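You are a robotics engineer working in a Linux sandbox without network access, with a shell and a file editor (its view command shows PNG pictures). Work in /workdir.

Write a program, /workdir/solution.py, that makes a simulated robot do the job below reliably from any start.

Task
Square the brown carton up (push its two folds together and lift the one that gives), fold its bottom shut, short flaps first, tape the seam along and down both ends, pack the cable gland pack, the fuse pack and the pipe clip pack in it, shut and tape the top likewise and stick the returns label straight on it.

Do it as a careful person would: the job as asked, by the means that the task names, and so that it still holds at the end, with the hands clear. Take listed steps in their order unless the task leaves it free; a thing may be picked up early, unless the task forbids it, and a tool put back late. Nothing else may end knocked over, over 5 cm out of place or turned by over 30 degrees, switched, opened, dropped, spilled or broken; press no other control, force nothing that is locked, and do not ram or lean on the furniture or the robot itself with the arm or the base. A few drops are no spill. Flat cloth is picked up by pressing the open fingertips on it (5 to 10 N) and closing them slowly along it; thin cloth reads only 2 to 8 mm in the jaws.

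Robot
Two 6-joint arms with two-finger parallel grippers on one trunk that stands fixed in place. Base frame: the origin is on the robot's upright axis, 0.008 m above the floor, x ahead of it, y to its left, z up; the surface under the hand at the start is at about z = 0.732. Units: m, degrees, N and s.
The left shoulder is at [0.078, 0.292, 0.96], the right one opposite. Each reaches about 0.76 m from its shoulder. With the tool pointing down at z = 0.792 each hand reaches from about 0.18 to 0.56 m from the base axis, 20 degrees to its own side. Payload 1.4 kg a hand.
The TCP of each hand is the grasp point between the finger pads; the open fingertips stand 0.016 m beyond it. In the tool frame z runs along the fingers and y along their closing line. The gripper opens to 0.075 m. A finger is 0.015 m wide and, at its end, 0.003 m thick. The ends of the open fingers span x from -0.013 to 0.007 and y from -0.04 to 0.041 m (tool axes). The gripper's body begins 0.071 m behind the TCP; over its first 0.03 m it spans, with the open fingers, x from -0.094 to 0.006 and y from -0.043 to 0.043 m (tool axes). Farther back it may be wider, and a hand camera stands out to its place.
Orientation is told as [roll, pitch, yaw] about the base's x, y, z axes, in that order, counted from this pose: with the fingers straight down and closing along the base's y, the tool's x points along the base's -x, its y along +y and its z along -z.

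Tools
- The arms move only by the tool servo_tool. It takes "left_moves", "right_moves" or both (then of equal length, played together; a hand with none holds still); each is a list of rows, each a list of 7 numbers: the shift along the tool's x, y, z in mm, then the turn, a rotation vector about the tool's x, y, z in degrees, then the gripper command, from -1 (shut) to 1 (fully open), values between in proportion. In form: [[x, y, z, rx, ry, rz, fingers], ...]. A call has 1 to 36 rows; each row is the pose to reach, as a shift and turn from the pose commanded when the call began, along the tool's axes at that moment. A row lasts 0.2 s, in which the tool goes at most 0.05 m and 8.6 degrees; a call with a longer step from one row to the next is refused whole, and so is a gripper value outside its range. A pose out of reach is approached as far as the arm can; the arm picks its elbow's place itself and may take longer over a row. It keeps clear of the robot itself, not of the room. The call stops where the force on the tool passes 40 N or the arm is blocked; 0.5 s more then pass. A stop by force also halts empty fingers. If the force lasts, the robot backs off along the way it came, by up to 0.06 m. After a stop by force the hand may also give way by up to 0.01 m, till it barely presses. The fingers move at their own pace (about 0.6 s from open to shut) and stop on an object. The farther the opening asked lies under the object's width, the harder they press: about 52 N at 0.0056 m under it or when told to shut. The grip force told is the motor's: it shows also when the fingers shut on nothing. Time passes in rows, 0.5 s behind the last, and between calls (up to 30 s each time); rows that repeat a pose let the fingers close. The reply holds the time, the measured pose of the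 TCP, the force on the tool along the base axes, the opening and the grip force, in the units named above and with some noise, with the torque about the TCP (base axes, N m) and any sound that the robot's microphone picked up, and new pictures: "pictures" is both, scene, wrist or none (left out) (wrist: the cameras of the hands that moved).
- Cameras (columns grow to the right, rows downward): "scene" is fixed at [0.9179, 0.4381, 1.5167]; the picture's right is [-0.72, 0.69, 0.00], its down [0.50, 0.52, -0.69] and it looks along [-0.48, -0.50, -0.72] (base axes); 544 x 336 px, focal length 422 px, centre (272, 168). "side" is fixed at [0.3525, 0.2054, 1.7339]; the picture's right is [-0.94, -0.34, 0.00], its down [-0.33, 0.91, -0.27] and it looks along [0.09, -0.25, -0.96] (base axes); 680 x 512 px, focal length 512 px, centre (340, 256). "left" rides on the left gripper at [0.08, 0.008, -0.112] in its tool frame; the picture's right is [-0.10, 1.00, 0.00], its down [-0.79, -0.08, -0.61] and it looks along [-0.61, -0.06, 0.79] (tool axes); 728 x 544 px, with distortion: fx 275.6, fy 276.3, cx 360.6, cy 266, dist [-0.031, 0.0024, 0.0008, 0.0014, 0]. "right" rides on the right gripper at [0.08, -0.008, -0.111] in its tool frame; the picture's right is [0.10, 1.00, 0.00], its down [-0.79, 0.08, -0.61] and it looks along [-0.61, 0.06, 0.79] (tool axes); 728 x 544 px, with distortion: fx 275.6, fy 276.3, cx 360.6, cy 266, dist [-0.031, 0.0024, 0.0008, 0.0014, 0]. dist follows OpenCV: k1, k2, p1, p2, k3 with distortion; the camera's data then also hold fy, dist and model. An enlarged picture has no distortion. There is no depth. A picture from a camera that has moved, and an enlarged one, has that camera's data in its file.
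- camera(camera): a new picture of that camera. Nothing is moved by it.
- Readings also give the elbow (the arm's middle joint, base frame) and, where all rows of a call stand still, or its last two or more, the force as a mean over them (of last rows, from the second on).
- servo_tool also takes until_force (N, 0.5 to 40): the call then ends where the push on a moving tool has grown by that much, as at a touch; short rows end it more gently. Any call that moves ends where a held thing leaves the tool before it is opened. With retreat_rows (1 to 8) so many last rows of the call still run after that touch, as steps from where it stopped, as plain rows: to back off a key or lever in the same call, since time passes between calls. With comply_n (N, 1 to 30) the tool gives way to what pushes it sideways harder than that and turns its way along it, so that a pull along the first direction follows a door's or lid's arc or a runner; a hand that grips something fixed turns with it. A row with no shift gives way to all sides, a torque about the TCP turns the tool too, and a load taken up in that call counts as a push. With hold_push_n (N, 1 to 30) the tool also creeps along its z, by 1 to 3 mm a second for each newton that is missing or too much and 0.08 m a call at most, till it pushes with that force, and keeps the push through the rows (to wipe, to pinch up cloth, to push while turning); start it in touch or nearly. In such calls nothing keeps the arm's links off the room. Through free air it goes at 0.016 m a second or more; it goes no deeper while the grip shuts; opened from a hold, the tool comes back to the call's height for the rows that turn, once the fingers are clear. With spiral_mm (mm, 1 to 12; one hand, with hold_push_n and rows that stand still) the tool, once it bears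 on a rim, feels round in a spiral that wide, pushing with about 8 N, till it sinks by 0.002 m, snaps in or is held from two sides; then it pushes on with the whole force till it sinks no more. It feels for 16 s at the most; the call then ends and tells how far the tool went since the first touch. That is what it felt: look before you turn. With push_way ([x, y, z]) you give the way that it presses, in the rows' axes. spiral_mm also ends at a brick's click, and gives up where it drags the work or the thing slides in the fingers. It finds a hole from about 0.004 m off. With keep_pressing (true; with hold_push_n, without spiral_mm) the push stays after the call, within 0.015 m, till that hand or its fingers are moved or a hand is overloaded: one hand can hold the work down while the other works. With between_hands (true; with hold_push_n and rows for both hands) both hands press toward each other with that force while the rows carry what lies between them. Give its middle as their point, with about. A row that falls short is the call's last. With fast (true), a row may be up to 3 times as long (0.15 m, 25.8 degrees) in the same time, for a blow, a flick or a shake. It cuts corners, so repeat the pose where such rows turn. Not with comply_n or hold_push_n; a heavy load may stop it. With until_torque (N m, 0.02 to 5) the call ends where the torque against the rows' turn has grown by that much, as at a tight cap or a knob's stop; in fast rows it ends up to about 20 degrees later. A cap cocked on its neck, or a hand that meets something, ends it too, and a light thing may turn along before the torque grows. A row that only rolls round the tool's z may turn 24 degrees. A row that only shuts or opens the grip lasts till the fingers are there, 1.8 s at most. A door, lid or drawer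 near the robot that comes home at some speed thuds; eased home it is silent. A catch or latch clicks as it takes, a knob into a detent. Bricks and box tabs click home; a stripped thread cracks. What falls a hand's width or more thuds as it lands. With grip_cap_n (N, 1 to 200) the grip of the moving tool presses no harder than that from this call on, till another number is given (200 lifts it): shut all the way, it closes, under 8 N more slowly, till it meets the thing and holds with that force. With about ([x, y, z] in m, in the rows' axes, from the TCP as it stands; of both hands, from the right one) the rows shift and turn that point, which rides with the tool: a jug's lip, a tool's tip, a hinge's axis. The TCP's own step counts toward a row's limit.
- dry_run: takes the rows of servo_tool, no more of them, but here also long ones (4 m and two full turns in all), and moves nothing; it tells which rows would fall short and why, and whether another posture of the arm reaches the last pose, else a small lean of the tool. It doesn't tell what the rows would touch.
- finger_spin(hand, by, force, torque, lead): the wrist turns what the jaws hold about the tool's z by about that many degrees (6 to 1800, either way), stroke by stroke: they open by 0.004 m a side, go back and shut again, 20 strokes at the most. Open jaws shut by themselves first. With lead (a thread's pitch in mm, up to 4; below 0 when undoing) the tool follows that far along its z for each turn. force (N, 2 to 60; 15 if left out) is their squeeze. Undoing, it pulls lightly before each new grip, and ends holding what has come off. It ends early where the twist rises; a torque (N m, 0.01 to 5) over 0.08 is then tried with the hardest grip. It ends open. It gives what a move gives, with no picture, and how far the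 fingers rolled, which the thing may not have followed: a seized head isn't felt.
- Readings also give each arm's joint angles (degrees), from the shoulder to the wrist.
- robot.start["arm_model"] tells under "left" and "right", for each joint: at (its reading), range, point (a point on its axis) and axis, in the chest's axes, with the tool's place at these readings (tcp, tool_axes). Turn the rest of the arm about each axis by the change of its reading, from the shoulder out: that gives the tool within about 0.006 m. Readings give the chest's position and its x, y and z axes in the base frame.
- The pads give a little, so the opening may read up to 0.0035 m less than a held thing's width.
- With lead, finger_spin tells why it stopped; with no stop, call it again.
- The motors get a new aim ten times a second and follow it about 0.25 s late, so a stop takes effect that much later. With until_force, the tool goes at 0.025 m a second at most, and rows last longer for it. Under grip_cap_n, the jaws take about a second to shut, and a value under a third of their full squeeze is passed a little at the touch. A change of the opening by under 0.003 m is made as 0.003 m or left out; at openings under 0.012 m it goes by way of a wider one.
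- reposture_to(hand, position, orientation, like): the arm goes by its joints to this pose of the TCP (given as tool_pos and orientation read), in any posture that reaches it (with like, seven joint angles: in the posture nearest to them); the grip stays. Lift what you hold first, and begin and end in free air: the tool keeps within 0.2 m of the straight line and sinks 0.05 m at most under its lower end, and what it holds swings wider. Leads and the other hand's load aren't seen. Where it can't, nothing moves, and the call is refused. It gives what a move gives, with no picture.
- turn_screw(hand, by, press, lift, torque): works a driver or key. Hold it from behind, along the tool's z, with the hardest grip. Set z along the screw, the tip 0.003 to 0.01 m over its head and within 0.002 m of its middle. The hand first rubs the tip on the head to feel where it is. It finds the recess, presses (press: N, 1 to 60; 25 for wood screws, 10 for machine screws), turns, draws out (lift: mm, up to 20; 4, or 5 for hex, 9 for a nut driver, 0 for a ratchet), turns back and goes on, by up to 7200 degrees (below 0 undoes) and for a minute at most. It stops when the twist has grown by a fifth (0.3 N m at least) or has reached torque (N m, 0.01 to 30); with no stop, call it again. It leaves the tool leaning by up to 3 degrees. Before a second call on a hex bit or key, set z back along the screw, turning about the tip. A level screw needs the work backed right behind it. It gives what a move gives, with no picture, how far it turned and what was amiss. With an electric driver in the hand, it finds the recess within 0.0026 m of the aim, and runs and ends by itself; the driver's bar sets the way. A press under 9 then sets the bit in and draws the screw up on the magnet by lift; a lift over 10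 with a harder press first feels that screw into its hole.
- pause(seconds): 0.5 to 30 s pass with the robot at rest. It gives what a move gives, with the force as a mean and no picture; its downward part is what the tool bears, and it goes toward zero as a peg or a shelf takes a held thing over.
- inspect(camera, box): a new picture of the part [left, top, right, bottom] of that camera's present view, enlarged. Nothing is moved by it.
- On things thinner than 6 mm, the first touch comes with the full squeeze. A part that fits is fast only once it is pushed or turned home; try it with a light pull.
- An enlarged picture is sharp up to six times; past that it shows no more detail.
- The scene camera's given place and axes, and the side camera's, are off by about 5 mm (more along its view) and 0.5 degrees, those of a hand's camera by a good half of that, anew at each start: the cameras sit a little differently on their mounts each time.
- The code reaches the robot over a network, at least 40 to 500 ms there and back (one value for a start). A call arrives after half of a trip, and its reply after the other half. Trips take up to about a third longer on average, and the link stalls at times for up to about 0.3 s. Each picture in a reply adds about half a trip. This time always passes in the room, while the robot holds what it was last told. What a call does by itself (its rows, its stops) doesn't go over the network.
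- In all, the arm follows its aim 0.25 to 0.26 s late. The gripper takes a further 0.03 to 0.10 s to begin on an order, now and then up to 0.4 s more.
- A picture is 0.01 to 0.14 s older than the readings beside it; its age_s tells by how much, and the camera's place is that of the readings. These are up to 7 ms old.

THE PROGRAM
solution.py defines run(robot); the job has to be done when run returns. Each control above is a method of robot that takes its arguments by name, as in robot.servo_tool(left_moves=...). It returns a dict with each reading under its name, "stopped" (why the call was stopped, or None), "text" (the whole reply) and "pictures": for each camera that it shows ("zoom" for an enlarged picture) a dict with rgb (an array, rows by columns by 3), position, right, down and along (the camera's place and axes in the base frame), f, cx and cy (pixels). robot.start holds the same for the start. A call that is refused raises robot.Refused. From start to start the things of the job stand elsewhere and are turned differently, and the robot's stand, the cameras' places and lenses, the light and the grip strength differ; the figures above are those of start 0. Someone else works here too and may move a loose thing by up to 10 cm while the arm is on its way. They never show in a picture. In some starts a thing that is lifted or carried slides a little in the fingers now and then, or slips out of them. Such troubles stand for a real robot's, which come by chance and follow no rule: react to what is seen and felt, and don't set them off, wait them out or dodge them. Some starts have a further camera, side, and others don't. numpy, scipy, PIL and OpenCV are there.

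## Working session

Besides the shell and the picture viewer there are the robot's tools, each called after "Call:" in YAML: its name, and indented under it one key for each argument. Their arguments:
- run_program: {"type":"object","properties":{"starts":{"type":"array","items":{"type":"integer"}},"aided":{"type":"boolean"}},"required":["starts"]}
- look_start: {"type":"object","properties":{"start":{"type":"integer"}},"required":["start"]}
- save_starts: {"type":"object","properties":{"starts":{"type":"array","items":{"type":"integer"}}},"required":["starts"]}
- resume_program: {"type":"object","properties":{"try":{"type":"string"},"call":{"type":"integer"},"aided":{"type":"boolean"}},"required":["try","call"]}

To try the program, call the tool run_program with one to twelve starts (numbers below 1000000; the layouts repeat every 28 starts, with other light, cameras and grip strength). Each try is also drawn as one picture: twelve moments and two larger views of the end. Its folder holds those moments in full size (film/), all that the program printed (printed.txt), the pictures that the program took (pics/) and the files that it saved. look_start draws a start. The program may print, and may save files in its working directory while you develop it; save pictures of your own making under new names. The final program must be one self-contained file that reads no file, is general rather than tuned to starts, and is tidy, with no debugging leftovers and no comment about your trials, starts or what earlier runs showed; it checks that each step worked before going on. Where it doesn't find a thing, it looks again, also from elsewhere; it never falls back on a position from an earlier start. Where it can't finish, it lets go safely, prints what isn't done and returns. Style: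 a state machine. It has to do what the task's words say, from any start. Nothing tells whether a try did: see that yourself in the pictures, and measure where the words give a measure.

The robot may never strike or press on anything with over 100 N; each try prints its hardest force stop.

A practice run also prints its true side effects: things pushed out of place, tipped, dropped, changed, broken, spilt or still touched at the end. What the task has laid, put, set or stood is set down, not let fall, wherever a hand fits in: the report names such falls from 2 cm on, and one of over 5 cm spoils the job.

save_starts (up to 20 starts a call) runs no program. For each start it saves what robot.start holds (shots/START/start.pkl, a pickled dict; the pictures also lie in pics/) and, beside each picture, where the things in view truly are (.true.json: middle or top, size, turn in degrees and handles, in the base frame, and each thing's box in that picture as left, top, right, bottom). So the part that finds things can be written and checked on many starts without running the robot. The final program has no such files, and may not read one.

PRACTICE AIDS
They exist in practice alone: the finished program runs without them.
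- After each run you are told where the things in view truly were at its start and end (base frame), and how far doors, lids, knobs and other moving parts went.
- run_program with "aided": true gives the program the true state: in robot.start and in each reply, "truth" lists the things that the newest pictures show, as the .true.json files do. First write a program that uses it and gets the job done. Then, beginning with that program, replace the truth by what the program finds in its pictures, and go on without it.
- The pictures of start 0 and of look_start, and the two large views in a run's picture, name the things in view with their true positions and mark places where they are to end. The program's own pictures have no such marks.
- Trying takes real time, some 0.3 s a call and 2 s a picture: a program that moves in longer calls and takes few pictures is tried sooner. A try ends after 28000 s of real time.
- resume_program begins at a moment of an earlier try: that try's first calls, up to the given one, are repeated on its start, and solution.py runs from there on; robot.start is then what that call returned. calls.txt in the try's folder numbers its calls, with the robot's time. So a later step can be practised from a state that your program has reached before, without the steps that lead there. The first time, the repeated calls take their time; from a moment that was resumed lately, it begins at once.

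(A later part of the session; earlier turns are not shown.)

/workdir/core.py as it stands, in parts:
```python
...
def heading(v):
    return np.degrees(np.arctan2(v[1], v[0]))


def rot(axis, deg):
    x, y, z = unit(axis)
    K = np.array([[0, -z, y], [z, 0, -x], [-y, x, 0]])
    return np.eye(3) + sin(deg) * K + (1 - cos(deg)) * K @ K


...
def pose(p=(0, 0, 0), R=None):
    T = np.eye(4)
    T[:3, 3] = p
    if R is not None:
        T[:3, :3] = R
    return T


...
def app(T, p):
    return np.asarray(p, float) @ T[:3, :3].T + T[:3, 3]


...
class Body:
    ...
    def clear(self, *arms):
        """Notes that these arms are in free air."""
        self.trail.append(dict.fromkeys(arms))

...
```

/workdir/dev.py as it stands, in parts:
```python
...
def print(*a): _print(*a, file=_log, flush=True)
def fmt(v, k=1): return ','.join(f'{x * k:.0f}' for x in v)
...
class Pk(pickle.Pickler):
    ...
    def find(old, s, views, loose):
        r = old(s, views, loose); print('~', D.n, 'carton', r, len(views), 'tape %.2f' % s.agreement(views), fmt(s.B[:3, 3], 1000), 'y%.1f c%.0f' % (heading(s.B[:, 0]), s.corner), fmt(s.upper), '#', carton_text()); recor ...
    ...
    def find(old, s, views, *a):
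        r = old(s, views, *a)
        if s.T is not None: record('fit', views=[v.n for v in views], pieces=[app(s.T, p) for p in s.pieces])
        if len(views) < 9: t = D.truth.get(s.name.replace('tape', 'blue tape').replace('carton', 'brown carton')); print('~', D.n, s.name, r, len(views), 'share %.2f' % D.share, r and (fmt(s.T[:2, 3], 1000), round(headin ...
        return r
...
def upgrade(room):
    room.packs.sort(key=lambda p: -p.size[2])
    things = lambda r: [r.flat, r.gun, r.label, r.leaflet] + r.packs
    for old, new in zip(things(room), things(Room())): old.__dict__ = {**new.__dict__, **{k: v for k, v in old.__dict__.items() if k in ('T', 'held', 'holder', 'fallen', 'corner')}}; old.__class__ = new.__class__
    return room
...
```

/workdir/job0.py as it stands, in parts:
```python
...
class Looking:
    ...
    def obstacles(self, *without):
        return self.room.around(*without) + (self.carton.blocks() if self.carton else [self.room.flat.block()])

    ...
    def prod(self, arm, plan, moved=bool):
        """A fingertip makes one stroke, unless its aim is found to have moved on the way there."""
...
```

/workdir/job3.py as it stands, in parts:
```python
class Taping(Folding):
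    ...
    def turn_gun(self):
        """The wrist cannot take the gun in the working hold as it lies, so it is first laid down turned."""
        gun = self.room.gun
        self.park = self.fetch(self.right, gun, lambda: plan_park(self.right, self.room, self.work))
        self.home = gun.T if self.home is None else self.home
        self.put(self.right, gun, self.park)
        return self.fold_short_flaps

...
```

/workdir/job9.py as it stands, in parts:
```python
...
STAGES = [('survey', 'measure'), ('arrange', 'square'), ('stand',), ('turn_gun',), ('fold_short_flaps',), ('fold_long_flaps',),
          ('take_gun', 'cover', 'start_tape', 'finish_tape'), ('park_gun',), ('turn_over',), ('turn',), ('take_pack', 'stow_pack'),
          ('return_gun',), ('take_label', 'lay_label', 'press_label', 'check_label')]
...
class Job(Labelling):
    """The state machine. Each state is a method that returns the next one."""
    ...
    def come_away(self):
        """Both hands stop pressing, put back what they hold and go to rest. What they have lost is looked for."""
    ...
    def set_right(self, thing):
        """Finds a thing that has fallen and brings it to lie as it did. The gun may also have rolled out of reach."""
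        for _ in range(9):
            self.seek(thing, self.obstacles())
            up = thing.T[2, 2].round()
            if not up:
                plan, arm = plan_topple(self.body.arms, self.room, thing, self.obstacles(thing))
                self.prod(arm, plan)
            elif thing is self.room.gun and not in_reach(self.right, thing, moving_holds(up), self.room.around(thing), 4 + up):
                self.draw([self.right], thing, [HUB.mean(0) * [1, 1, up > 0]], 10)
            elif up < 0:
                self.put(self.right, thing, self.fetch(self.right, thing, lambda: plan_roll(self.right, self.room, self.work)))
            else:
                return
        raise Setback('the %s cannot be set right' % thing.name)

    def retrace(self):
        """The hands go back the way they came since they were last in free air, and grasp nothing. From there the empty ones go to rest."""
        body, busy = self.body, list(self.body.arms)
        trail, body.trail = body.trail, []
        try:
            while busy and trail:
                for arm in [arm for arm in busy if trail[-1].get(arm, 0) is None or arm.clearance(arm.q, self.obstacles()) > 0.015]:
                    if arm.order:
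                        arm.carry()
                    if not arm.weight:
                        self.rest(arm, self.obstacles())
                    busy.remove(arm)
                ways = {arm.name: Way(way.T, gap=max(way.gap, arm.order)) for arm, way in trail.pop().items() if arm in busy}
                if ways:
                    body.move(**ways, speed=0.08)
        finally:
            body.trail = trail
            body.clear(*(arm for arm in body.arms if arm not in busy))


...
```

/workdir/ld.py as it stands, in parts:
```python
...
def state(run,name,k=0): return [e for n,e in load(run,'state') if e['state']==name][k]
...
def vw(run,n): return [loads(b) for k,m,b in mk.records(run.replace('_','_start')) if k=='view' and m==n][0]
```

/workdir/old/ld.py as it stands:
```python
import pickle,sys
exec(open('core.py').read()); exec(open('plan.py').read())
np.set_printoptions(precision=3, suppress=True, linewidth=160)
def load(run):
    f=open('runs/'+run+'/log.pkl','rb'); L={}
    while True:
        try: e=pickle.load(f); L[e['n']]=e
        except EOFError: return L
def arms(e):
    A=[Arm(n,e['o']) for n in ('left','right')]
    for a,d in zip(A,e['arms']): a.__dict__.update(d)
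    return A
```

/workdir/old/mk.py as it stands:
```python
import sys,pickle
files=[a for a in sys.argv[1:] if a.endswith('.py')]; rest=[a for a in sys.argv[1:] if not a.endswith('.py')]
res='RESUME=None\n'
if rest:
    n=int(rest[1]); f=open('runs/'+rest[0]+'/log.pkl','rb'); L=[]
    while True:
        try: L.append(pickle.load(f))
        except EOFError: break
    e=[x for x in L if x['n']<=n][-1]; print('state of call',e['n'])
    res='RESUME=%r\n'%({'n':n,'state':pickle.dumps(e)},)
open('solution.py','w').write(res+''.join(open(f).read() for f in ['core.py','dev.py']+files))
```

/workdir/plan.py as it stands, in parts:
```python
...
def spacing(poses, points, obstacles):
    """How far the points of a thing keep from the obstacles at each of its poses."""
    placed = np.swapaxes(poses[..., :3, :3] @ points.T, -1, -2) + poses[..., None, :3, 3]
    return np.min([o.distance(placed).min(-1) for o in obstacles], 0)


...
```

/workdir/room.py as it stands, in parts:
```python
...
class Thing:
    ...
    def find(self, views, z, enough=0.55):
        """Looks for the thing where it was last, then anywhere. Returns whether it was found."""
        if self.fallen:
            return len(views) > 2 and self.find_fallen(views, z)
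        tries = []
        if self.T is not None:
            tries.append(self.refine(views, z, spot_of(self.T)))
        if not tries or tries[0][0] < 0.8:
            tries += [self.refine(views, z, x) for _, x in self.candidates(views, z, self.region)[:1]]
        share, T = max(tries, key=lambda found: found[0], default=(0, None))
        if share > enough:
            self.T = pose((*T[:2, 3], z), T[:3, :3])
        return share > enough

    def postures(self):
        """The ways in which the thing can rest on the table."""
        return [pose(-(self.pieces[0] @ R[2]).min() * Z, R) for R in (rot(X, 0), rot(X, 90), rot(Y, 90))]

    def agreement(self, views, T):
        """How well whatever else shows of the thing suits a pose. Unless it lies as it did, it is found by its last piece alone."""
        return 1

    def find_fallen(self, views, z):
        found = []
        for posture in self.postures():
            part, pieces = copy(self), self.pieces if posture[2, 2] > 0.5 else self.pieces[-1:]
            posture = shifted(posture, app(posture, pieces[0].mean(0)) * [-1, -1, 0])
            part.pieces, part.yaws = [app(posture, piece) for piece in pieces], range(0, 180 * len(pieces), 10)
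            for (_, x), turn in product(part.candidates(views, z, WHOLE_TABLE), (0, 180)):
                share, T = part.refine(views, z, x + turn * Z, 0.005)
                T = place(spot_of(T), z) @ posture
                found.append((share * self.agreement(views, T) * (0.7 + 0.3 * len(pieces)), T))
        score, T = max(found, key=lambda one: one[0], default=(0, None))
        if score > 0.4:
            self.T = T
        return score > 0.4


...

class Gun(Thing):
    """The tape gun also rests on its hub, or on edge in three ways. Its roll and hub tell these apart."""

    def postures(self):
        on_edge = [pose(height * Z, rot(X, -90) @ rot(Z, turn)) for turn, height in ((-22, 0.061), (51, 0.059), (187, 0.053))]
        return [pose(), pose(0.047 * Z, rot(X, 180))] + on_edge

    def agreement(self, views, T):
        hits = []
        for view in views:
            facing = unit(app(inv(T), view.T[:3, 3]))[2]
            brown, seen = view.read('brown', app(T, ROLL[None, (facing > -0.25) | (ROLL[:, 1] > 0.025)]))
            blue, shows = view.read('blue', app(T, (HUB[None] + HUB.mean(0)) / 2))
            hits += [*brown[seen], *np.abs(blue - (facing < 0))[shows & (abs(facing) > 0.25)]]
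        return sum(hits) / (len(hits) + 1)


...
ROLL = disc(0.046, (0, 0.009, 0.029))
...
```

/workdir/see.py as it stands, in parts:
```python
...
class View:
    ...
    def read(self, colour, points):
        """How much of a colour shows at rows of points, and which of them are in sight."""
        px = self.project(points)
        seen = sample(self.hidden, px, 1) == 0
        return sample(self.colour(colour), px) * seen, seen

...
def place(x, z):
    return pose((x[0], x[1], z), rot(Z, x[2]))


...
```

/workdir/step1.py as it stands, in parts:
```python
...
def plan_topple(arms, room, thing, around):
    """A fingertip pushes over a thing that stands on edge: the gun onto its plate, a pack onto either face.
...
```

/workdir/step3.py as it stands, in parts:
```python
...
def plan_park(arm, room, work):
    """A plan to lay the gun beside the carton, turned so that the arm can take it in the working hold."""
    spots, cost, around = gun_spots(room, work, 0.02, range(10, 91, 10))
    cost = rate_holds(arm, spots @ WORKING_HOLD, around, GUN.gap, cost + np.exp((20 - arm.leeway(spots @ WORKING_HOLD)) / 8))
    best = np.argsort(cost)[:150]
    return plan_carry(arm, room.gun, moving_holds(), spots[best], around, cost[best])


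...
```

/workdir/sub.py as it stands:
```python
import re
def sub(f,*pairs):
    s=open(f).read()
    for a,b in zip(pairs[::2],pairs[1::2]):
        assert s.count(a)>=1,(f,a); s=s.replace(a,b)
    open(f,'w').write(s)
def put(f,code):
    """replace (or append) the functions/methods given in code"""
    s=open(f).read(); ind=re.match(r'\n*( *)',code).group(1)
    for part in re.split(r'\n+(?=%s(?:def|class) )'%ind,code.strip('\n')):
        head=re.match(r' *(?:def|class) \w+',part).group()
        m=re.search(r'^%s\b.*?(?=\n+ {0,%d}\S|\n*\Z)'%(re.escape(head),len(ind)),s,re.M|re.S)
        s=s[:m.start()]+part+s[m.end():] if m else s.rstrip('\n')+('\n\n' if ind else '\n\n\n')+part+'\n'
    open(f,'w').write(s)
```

View /workdir/v/m.png

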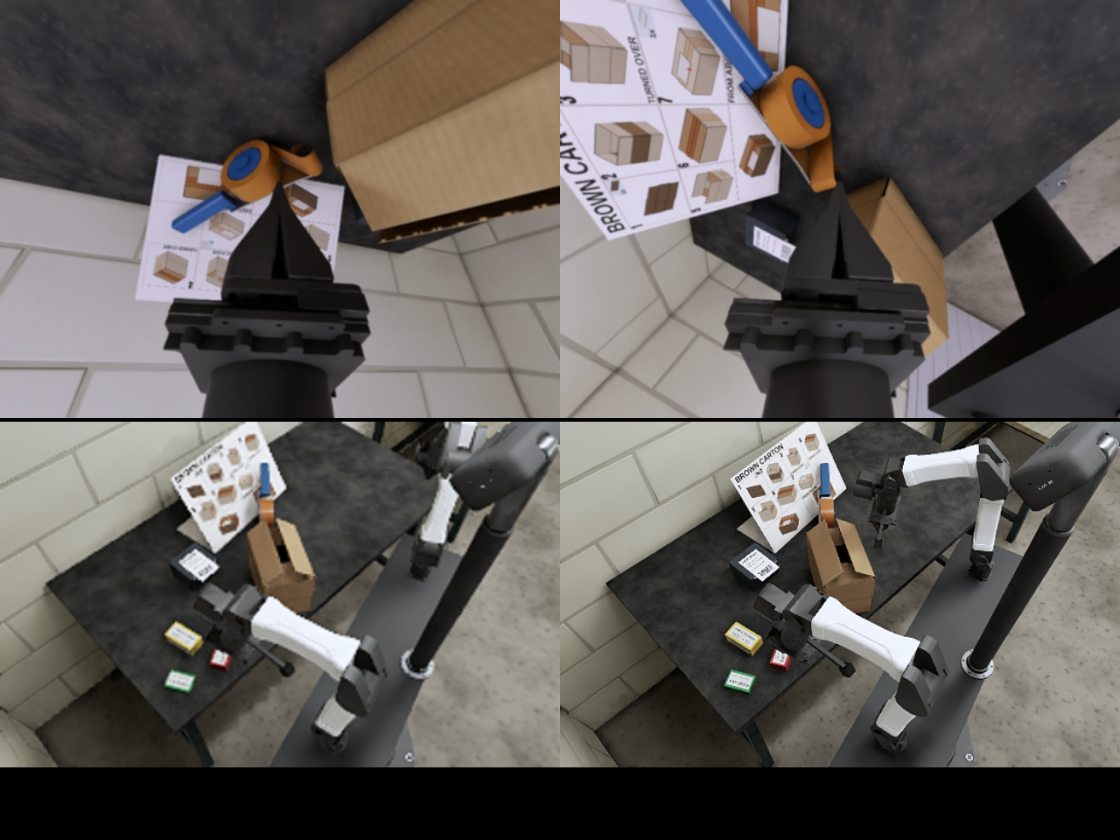

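```bash
cd /workdir && sed -n '/^def moving_holds/,/^def plan_cover/p' step3.py | head -60; grep -n "^def \|^WORKING" step3.py
cat > t8.py <<'EOF'
exec(open('ld.py').read())
j=state('148_start417','start_tape')['job']; room=upgrade(j.room); gun=room.gun; gun.held=None; gun.fallen=True
V=[vw('148_417',n)['view'] for n in (300,302,304,306,308)]
for turn in (-22,-4,14,32,51,187):
    Gun.postures=lambda s:[pose(0.061 * Z, rot(X, -90) @ rot(Z, turn))]
    for n in (3,5):
        t=time.time(); gun.T=pose(); r=gun.find(V[:n],room.z); print(turn,n,r,fmt(app(gun.T,gun.middle),1000),'%.0f'%heading(gun.T[:,0]),'%.1fs'%(time.time()-t), r and '%.2f'%gun.agreement(V[:n],gun.T))
EOF
python3 t8.py
```

```text
def moving_holds(up=1):
    """Ways to take the gun by its handle as it lies hub up or down. Taken with the jaws askew, it rights itself between them."""
    grips = ([(tilt, -1, 0) for tilt in range(10, 61, 10)] + [(0, -1, 0.015), (50, -1, 0.04), (60, -1, 0.04)] * int(up > 0)
             + [(tilt, 1, 0) for tilt in range(-30, 61, 10)])
    ways = [(*grip, roll) for grip in grips for roll in (-28, -16, -8, 0, 8, 16, 28)]
    held = np.array([shifted(gun_hold(*grip), max(0, 0.025 * sin(abs(roll)) - 0.005) * Z) for *grip, roll in ways])
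    cost = [((tilt - 15) / 40) ** 2 + (roll / 10) ** 2 + 45 * back + 1.5 * (facing + 1) for tilt, facing, back, roll in ways]
    posture = pose() if up > 0 else shifted(turned(pose(), WORKING_HOLD[:3, 3], X, 180), [-0.035, 0, 0.007])
    return Holds(posture @ [turned(T, T[:3, 3], X, way[-1]) for T, way in zip(held, ways)], posture @ held, np.array(cost))


def gun_at(B, x, z, pitch):
    """The gun with its roller at a place in the plane of the seam and its handle leading to the left."""
    return B @ at(x * X + z * Z, aim(-Y, x=cos(45 - pitch) * X - sin(45 - pitch) * Z), ROLLER)[0]


def gun_spots(room, work, step, yaws):
    """Places beside the carton where the gun could lie, and a cost for how tight they are."""
    spots = places(np.arange(0.26, 0.62, step), np.arange(-0.68, -0.3, step), yaws, room.z)
    around = room.around(room.gun) + [Block(work, (0.3, 0.2, 0.5))]
    outline = np.vstack([disc(0.055, (0, 0.009, 0.02)), ROLLER, HANDLE])
    inset = np.array([room.inset(app(T, [(0, 0, 0), ROLLER, (-0.1, -0.02, 0)])).min() for T in spots])
    cost = (np.exp((0.03 - spacing(spots, outline, around[1:])) / 0.02) + np.exp((0.03 - inset) / 0.015)
            + np.exp((-0.55 - app(inv(room.edge), spots[:, :3, 3])[:, 1]) / 0.02))
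    return spots, cost, around


def plan_park(arm, room, work):
    """A plan to lay the gun beside the carton, turned so that the arm can take it in the working hold."""
    spots, cost, around = gun_spots(room, work, 0.02, range(10, 91, 10))
    cost = rate_holds(arm, spots @ WORKING_HOLD, around, GUN.gap, cost + np.exp((20 - arm.leeway(spots @ WORKING_HOLD)) / 8))
    best = np.argsort(cost)[:150]
    return plan_carry(arm, room.gun, moving_holds(), spots[best], around, cost[best])


def gun_balls(arm, gun, B, stations):
    """The balls of the arm with the gun at some stations of its run, and those of the arm alone."""
    poses = np.array([gun_at(B, *station) @ WORKING_HOLD for station in stations])
    balls = gun.burden(copy(arm), WORKING_HOLD).balls(ik(arm.sign, poses)[0], GUN.width)
    first, bare = 2 * len(FINGER_BALLS) + len(HAND_BALLS), balls.copy()
    bare[:, first:first + len(GUN.balls)] = bare[:, :1]
    return np.reshape([balls, bare], (2, -1, 4))


def plan_steady(arms, gun, B, around, wary):
    """A left fingertip holds the carton down while the roller presses on its left end. The nearer to the middle, the
    less the carton turns, but the robot also keeps the arms apart as they are commanded, for which `wary` adds to the
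    margin. Returns the pose and the force."""
    R, off = gripping(-Z, 51)
    spots = np.array([(x, y, 0.0525) for x in (-0.09, -0.07, -0.05, -0.03) for y in (0.03, 0.045, 0.06)])
    poses, cost = at(app(B, spots), R).reshape(-1, 4, 4), np.add.outer(2 * off, 25 * spots[:, 1] - 15 * spots[:, 0]).ravel()
    other = gun_balls(arms[1], gun, B, [(-0.133, 0.042, 5), (-ON_WALL, LEG[0], 5)])
    for force, margin in ((17, 0.018 + wary), (13, 0.014 + wary), (11, 0.004 + wary), (8, 0.004)):
        with suppress(Setback):
            options = Options(arms[0], np.stack([poses, arms[0].pressing(poses, -force * Z)], 1),
                              [around + carton_blocks(B, SHUT), []], 0, cost, 1000)
            return options.best(other + [[[0, 0, 0, 0.004]], [[0, 0, 0, margin]]]).poses[0], force
    raise Setback('there is no room to hold the carton')


10:def gun_hold(tilt, facing, back=0.0):
14:WORKING_HOLD = gun_hold(20, 1)
17:def moving_holds(up=1):
28:def gun_at(B, x, z, pitch):
33:def gun_spots(room, work, step, yaws):
44:def plan_park(arm, room, work):
52:def gun_balls(arm, gun, B, stations):
61:def plan_steady(arms, gun, B, around, wary):
77:def plan_cut(arm, gun, B, around, other):
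84:def plan_return(arm, gun, home, around):
91:def plan_roll(arm, room, work):
-22 3 False -38,-3,29 0 0.9s False
-22 5 False -38,-3,29 0 1.2s False
-4 3 True 752,-488,795 -45 0.6s 0.64
-4 5 True 753,-489,795 -45 1.0s 0.67
14 3 True 640,-361,807 127 0.6s 0.81
14 5 True 640,-362,807 127 1.0s 0.78
32 3 True 657,-366,818 109 0.7s 0.72
32 5 True 657,-367,818 109 1.0s 0.66
51 3 False -38,-3,29 0 0.7s False
51 5 False -38,-3,29 0 1.1s False
187 3 False -38,-3,29 0 0.7s False
187 5 False -38,-3,29 0 0.7s False
```

```bash
cd /workdir && python3 - <<'EOF'
from sub import *
sub('room.py','''            return len(views) > 2 and self.find_fallen(views, z)''','''            return (len(views) > 2 and self.find_fallen(views, z, self.postures())
                    or len(views) > 4 and self.find_fallen(views, z, self.propped()))''',
'''    def agreement(self, views, T):
        """How well whatever''','''    def propped(self):
        """The rarer ways in which it can lean on something."""
        return []

    def agreement(self, views, T):
        """How well whatever''',
'''    def find_fallen(self, views, z):
        found = []
        for posture in self.postures():''','''    def find_fallen(self, views, z, postures):
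        found = []
        for posture in postures:''',
'''        on_edge = [pose(height * Z, rot(X, -90) @ rot(Z, turn)) for turn, height in ((-22, 0.061), (51, 0.059), (187, 0.053))]
        return [pose(), pose(0.047 * Z, rot(X, 180))] + on_edge
''','''        return [pose(), pose(0.047 * Z, rot(X, 180)), on_edge(-22), on_edge(51, 0.059), on_edge(187, 0.053)]

    def propped(self):
        return [on_edge(turn) for turn in range(-15, 45, 4)]
''','''class Gun(Thing):''','''def on_edge(turn, height=0.061):
    return pose(height * Z, rot(X, -90) @ rot(Z, turn))


class Gun(Thing):''')
sub('job9.py','''                plan, arm = plan_topple(self.body.arms, self.room, thing, self.obstacles(thing))
                self.prod(arm, plan)
''','''                self.lay_flat(thing)
''','''    def retrace(self):''','''    def lay_flat(self, thing):
        """Pushes over a thing that stands on edge. A gun that has no room to fall is taken as it stands, if the hand gets at it."""
        around, way = self.obstacles(thing), None
        if thing is self.room.gun and spacing(thing.T, ROLL - 0.09 * Z, around[1:]) < 0:
            with suppress(Setback):
                way = plan_park(self.right, self.room, self.work)
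        if way:
            self.turn_gun()
        else:
            plan, arm = plan_topple(self.body.arms, self.room, thing, around)
            self.prod(arm, plan)

    def retrace(self):''')
EOF
cat > x4.py <<'EOF'
def exp(self):
    gun=self.room.gun; gun.held=None; gun.fallen=True; gun.T=place([.56,-.28,0],self.room.z); self.carton.sprung=True; self.body.clear(*self.body.arms)
    self.come_away()
    return self.take_gun
Job.exp=exp; STAGES.append(('exp',))
EOF
python3 mk.py until=cover 148_start417 start_tape as=exp at=298 x4.py
```

```text
resume 148_start417 282
```

Call:
resume_program:
  try: "148_start417"
  call: 298
  aided: true

```text
start 417: the program ran to its end; ended at 493 s after 49 calls; force stops 0; side effects: pk gun is still touched; picture: runs/156_start417/film.png
truly, at the start (base frame, m): brown carton middle [0.392, -0.165, 0.734], turned -102.0 degrees; cable gland pack middle [0.598, 0.221, 0.752], turned 178.0 degrees; brown carton inside top [0.348, -0.155, 0.811], turned -102.0 degrees; fuse pack middle [0.456, -0.01, 0.742], turned -13.0 degrees; pipe clip pack middle [0.581, 0.022, 0.751], turned 168.0 degrees; returns label middle [0.698, -0.005, 0.807], turned -101.0 degrees; brown carton back bottom flap middle [0.273, -0.293, 0.743], turned to 0.0 degrees (shut 90.0, open 0.0); brown carton front bottom flap middle [0.305, -0.146, 0.734], turned to 0.0 degrees (shut 90.0, open 0.0); brown carton back wall middle [0.36, -0.311, 0.743], turned to 178.0 degrees (shut 90.0, open 0.0); brown carton left bottom flap middle [0.316, -0.112, 0.741], turned to 0.0 degrees (shut 90.0, open 0.0); brown carton left wall middle [0.399, -0.13, 0.741], turned to 2.0 degrees (shut 90.0, open 0.0); brown carton back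 top flap middle [0.447, -0.33, 0.743], turned to 0.0 degrees (shut 90.0, open 0.0); brown carton front top flap middle [0.479, -0.183, 0.734], turned to 0.0 degrees (shut 90.0, open 0.0); brown carton left top flap middle [0.482, -0.148, 0.741], turned to 0.0 degrees (shut 90.0, open 0.0)
truly, at the end (base frame, m): brown carton middle [0.395, -0.16, 0.859], turned -44.0 degrees; cable gland pack middle [0.598, 0.221, 0.752], turned 178.0 degrees; brown carton inside top [0.448, -0.105, 0.903], turned -44.0 degrees; fuse pack middle [0.524, 0.339, 0.742], turned 15.0 degrees; pipe clip pack middle [0.465, 0.202, 0.751], turned 106.0 degrees; returns label middle [0.698, -0.005, 0.807], turned -101.0 degrees; blue tape gun middle [0.326, -0.486, 0.779], turned 37.0 degrees; brown carton left wall middle [0.37, -0.029, 0.859], turned to 87.5 degrees (shut 90.0, open 0.0); brown carton front top flap middle [0.395, -0.159, 0.77], turned to 1.5 degrees (shut 90.0, open 0.0); brown carton left bottom flap middle [0.396, -0.057, 0.906], turned to 88.8 degrees (shut 90.0, open 0.0); brown carton right top flap middle [0.53, -0.184, 0.774], turned to 0.3 degrees (shut 90.0, open 0.0); brown carton left top flap middle [0.37, -0.029, 0.774], turned to 0.0 degrees (shut 90.0, open 0.0); brown carton right wall middle [0.531, -0.185, 0.859], turned to 87.5 degrees (shut 90.0, open 0.0); brown carton back bottom flap middle [0.485, -0.076, 0.932], turned to 52.8 degrees (shut 90.0, open 0.0); brown carton front bottom flap middle [0.416, -0.138, 0.932], turned to 53.0 degrees (shut 90.0, open 0.0); brown carton back wall middle [0.506, -0.054, 0.859], turned to 92.5 degrees (shut 90.0, open 0.0)
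truly, parts that move: brown carton back bottom flap turns from 90 (shut) to 0 (open) degrees: 0 at the start, -8.7 to 90.3 on the way, 52.8 at the end; brown carton front bottom flap turns from 90 (shut) to 0 (open) degrees: 0 at the start, -1.9 to 90.3 on the way, 53 at the end; brown carton back wall turns from 90 (shut) to 0 (open) degrees: 178 at the start, 45 to 178 on the way, 92.5 at the end; brown carton left bottom flap turns from 90 (shut) to 0 (open) degrees: 0 at the start, 0 to 115.6 on the way, 88.8 at the end; brown carton left wall turns from 90 (shut) to 0 (open) degrees: 2 at the start, 2 to 135 on the way, 87.5 at the end; brown carton back top flap turns from 90 (shut) to 0 (open) degrees: 0 at the start, 0 to 4.6 on the way, 0.4 at the end; brown carton front top flap turns from 90 (shut) to 0 (open) degrees: 0 at the start, -1.8 to 2.1 on the way, 1.5 at the end; brown carton left top flap turns from 90 (shut) to 0 (open) degrees: 0 at the start, 0 to 0 on the way, 0 at the end
```

```bash
cd /workdir && ./lt 156_417 60 | sed 's/# @.*//'
```

```text
= 298 exp 289s @450,-107,859 y-44 t90
  299 come_away l 305,299,1022 e -3,-1,0 F -0,0,-0 | r 308,-300,1023 e 0,-0,1 F -1,-0,3 
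  300 travel l 305,299,1022 e -3,-1,0 F -0,0,-0 
  301 travel r 308,-300,1023 e 0,-0,1 F -1,-0,3 
  302 travel r 392,-284,955 e 1,-1,-1 F 1,0,-2 
~ 303 tape gun False 1 share 0.00 False ('656,-360,807', 124.0) 0,0,100 90
  304 travel r 444,-339,974 e -1,1,-2 F 1,-0,-1 
~ 305 tape gun False 2 share 0.00 False ('656,-360,807', 124.0) 0,0,100 90
  306 travel r 249,-607,927 e -0,2,-1 F 0,0,0 
~ 307 tape gun False 3 share 0.24 False ('656,-360,807', 124.0) 0,0,100 90
  308 travel r 154,-533,1010 e -3,2,-0 F 0,1,2 
~ 309 tape gun False 4 share 0.42 False ('656,-360,807', 124.0) 0,0,100 90
  310 travel r 447,-601,870 e 1,-2,1 F 1,-0,-1 
~ 311 tape gun True 5 share 0.09 ('641,-315', 127) ('656,-360,807', 124.0) -22,-97,0 90
  312 travel r 644,-429,838 e -1,-1,1 F 1,0,0 g 50 
  313 travel r 652,-423,838 e -1,-1,1 F 1,0,-0 g 50 
  314 fetch r 693,-393,839 e 0,-2,2 F 2,0,-1 g 50 
  316 grip r 691,-393,834 e -1,-2,-3 F 2,1,-1 g 22 
  317 fetch r 547,-240,839 e -0,1,-4 F -0,0,0 g 22 
~ 318 hold ('0,0,0', '0,0,0', '637,-360,816') ('653,-358,814', 89)
  319 travel r 454,-433,787 e -2,2,-1 F 0,-0,-0 g 22 
~ 320 hold ('0,0,0', '0,0,0', '310,-485,788') ('316,-487,779', 6)
  321 put r 463,-437,784 e 6,-2,9 F 0,0,-2 g 22 
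  325 put r 461,-437,773 e 5,-2,10 F 1,1,-6 g 22 
  326 release r 280,-540,744 e 4,-0,2 F -2,-1,3 g 22 
  327 grip r 263,-537,743 e -13,2,1 F -0,-0,-0 g 50 
  328 release r 266,-540,810 e -10,0,-2 F 1,1,2 g 50 
~ 331 tape gun True 3 share 0.67 ('343,-465', 37) ('325,-489,761', 38.0) 0,0,100 0
  332 travel r 262,-503,907 e -2,1,-2 F -0,0,-0 
~ 333 tape gun False 1 share 0.67 False ('325,-489,761', 38.0) 0,0,100 0
  334 travel r 287,-444,908 e 0,-1,0 F 0,-0,-0 
~ 335 tape gun False 2 share 0.67 False ('325,-489,761', 38.0) 0,0,100 0
  336 travel r 387,-518,867 e 1,-2,0 F 0,-0,-0 
~ 337 tape gun True 3 share 0.55 ('344,-465', 37) ('325,-489,761', 38.0) 0,0,100 0
= 337 take_gun 383s @450,-107,859 y-44 t90
~ 340 carton 0.71 3 tape 0.00 440,-107,861 y-44.1 c87 90,54,90,114 
  341 travel r 277,-540,794 e 0,2,-2 F -1,-1,2 g 50 
  343 travel r 277,-540,787 e 1,1,-1 F -0,-1,1 g 50 
  344 fetch r 290,-530,740 e -0,-0,-1 F 1,0,-0 g 50 
  345 grip r 290,-530,740 e -0,0,-1 F 1,0,-0 g 22 
  346 fetch r 459,-445,785 e -0,4,2 F 0,0,-0 g 22 
~ 347 hold ('-1,0,-3', '0,0,0', '314,-487,782') ('326,-486,779', 1)
= 347 cover 395s @450,-107,859 y-44 t90
Not done: tape the bottom, pack the cable gland pack, pack the fuse pack, pack the pipe clip pack, fold the top, tape the top, put the 
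= end 347 395s @450,-107,859 y-44 t90
```

```bash
cd /workdir && python3 mk.py final && cp solution.py old/final_157.py && python3 -m pyflakes solution.py 2>&1 | head; python3 mk.py; df -h . | tail -1
```

```text
python3.13: No module named pyflakes
/dev/vda        252G   15G   67G  18% /
```

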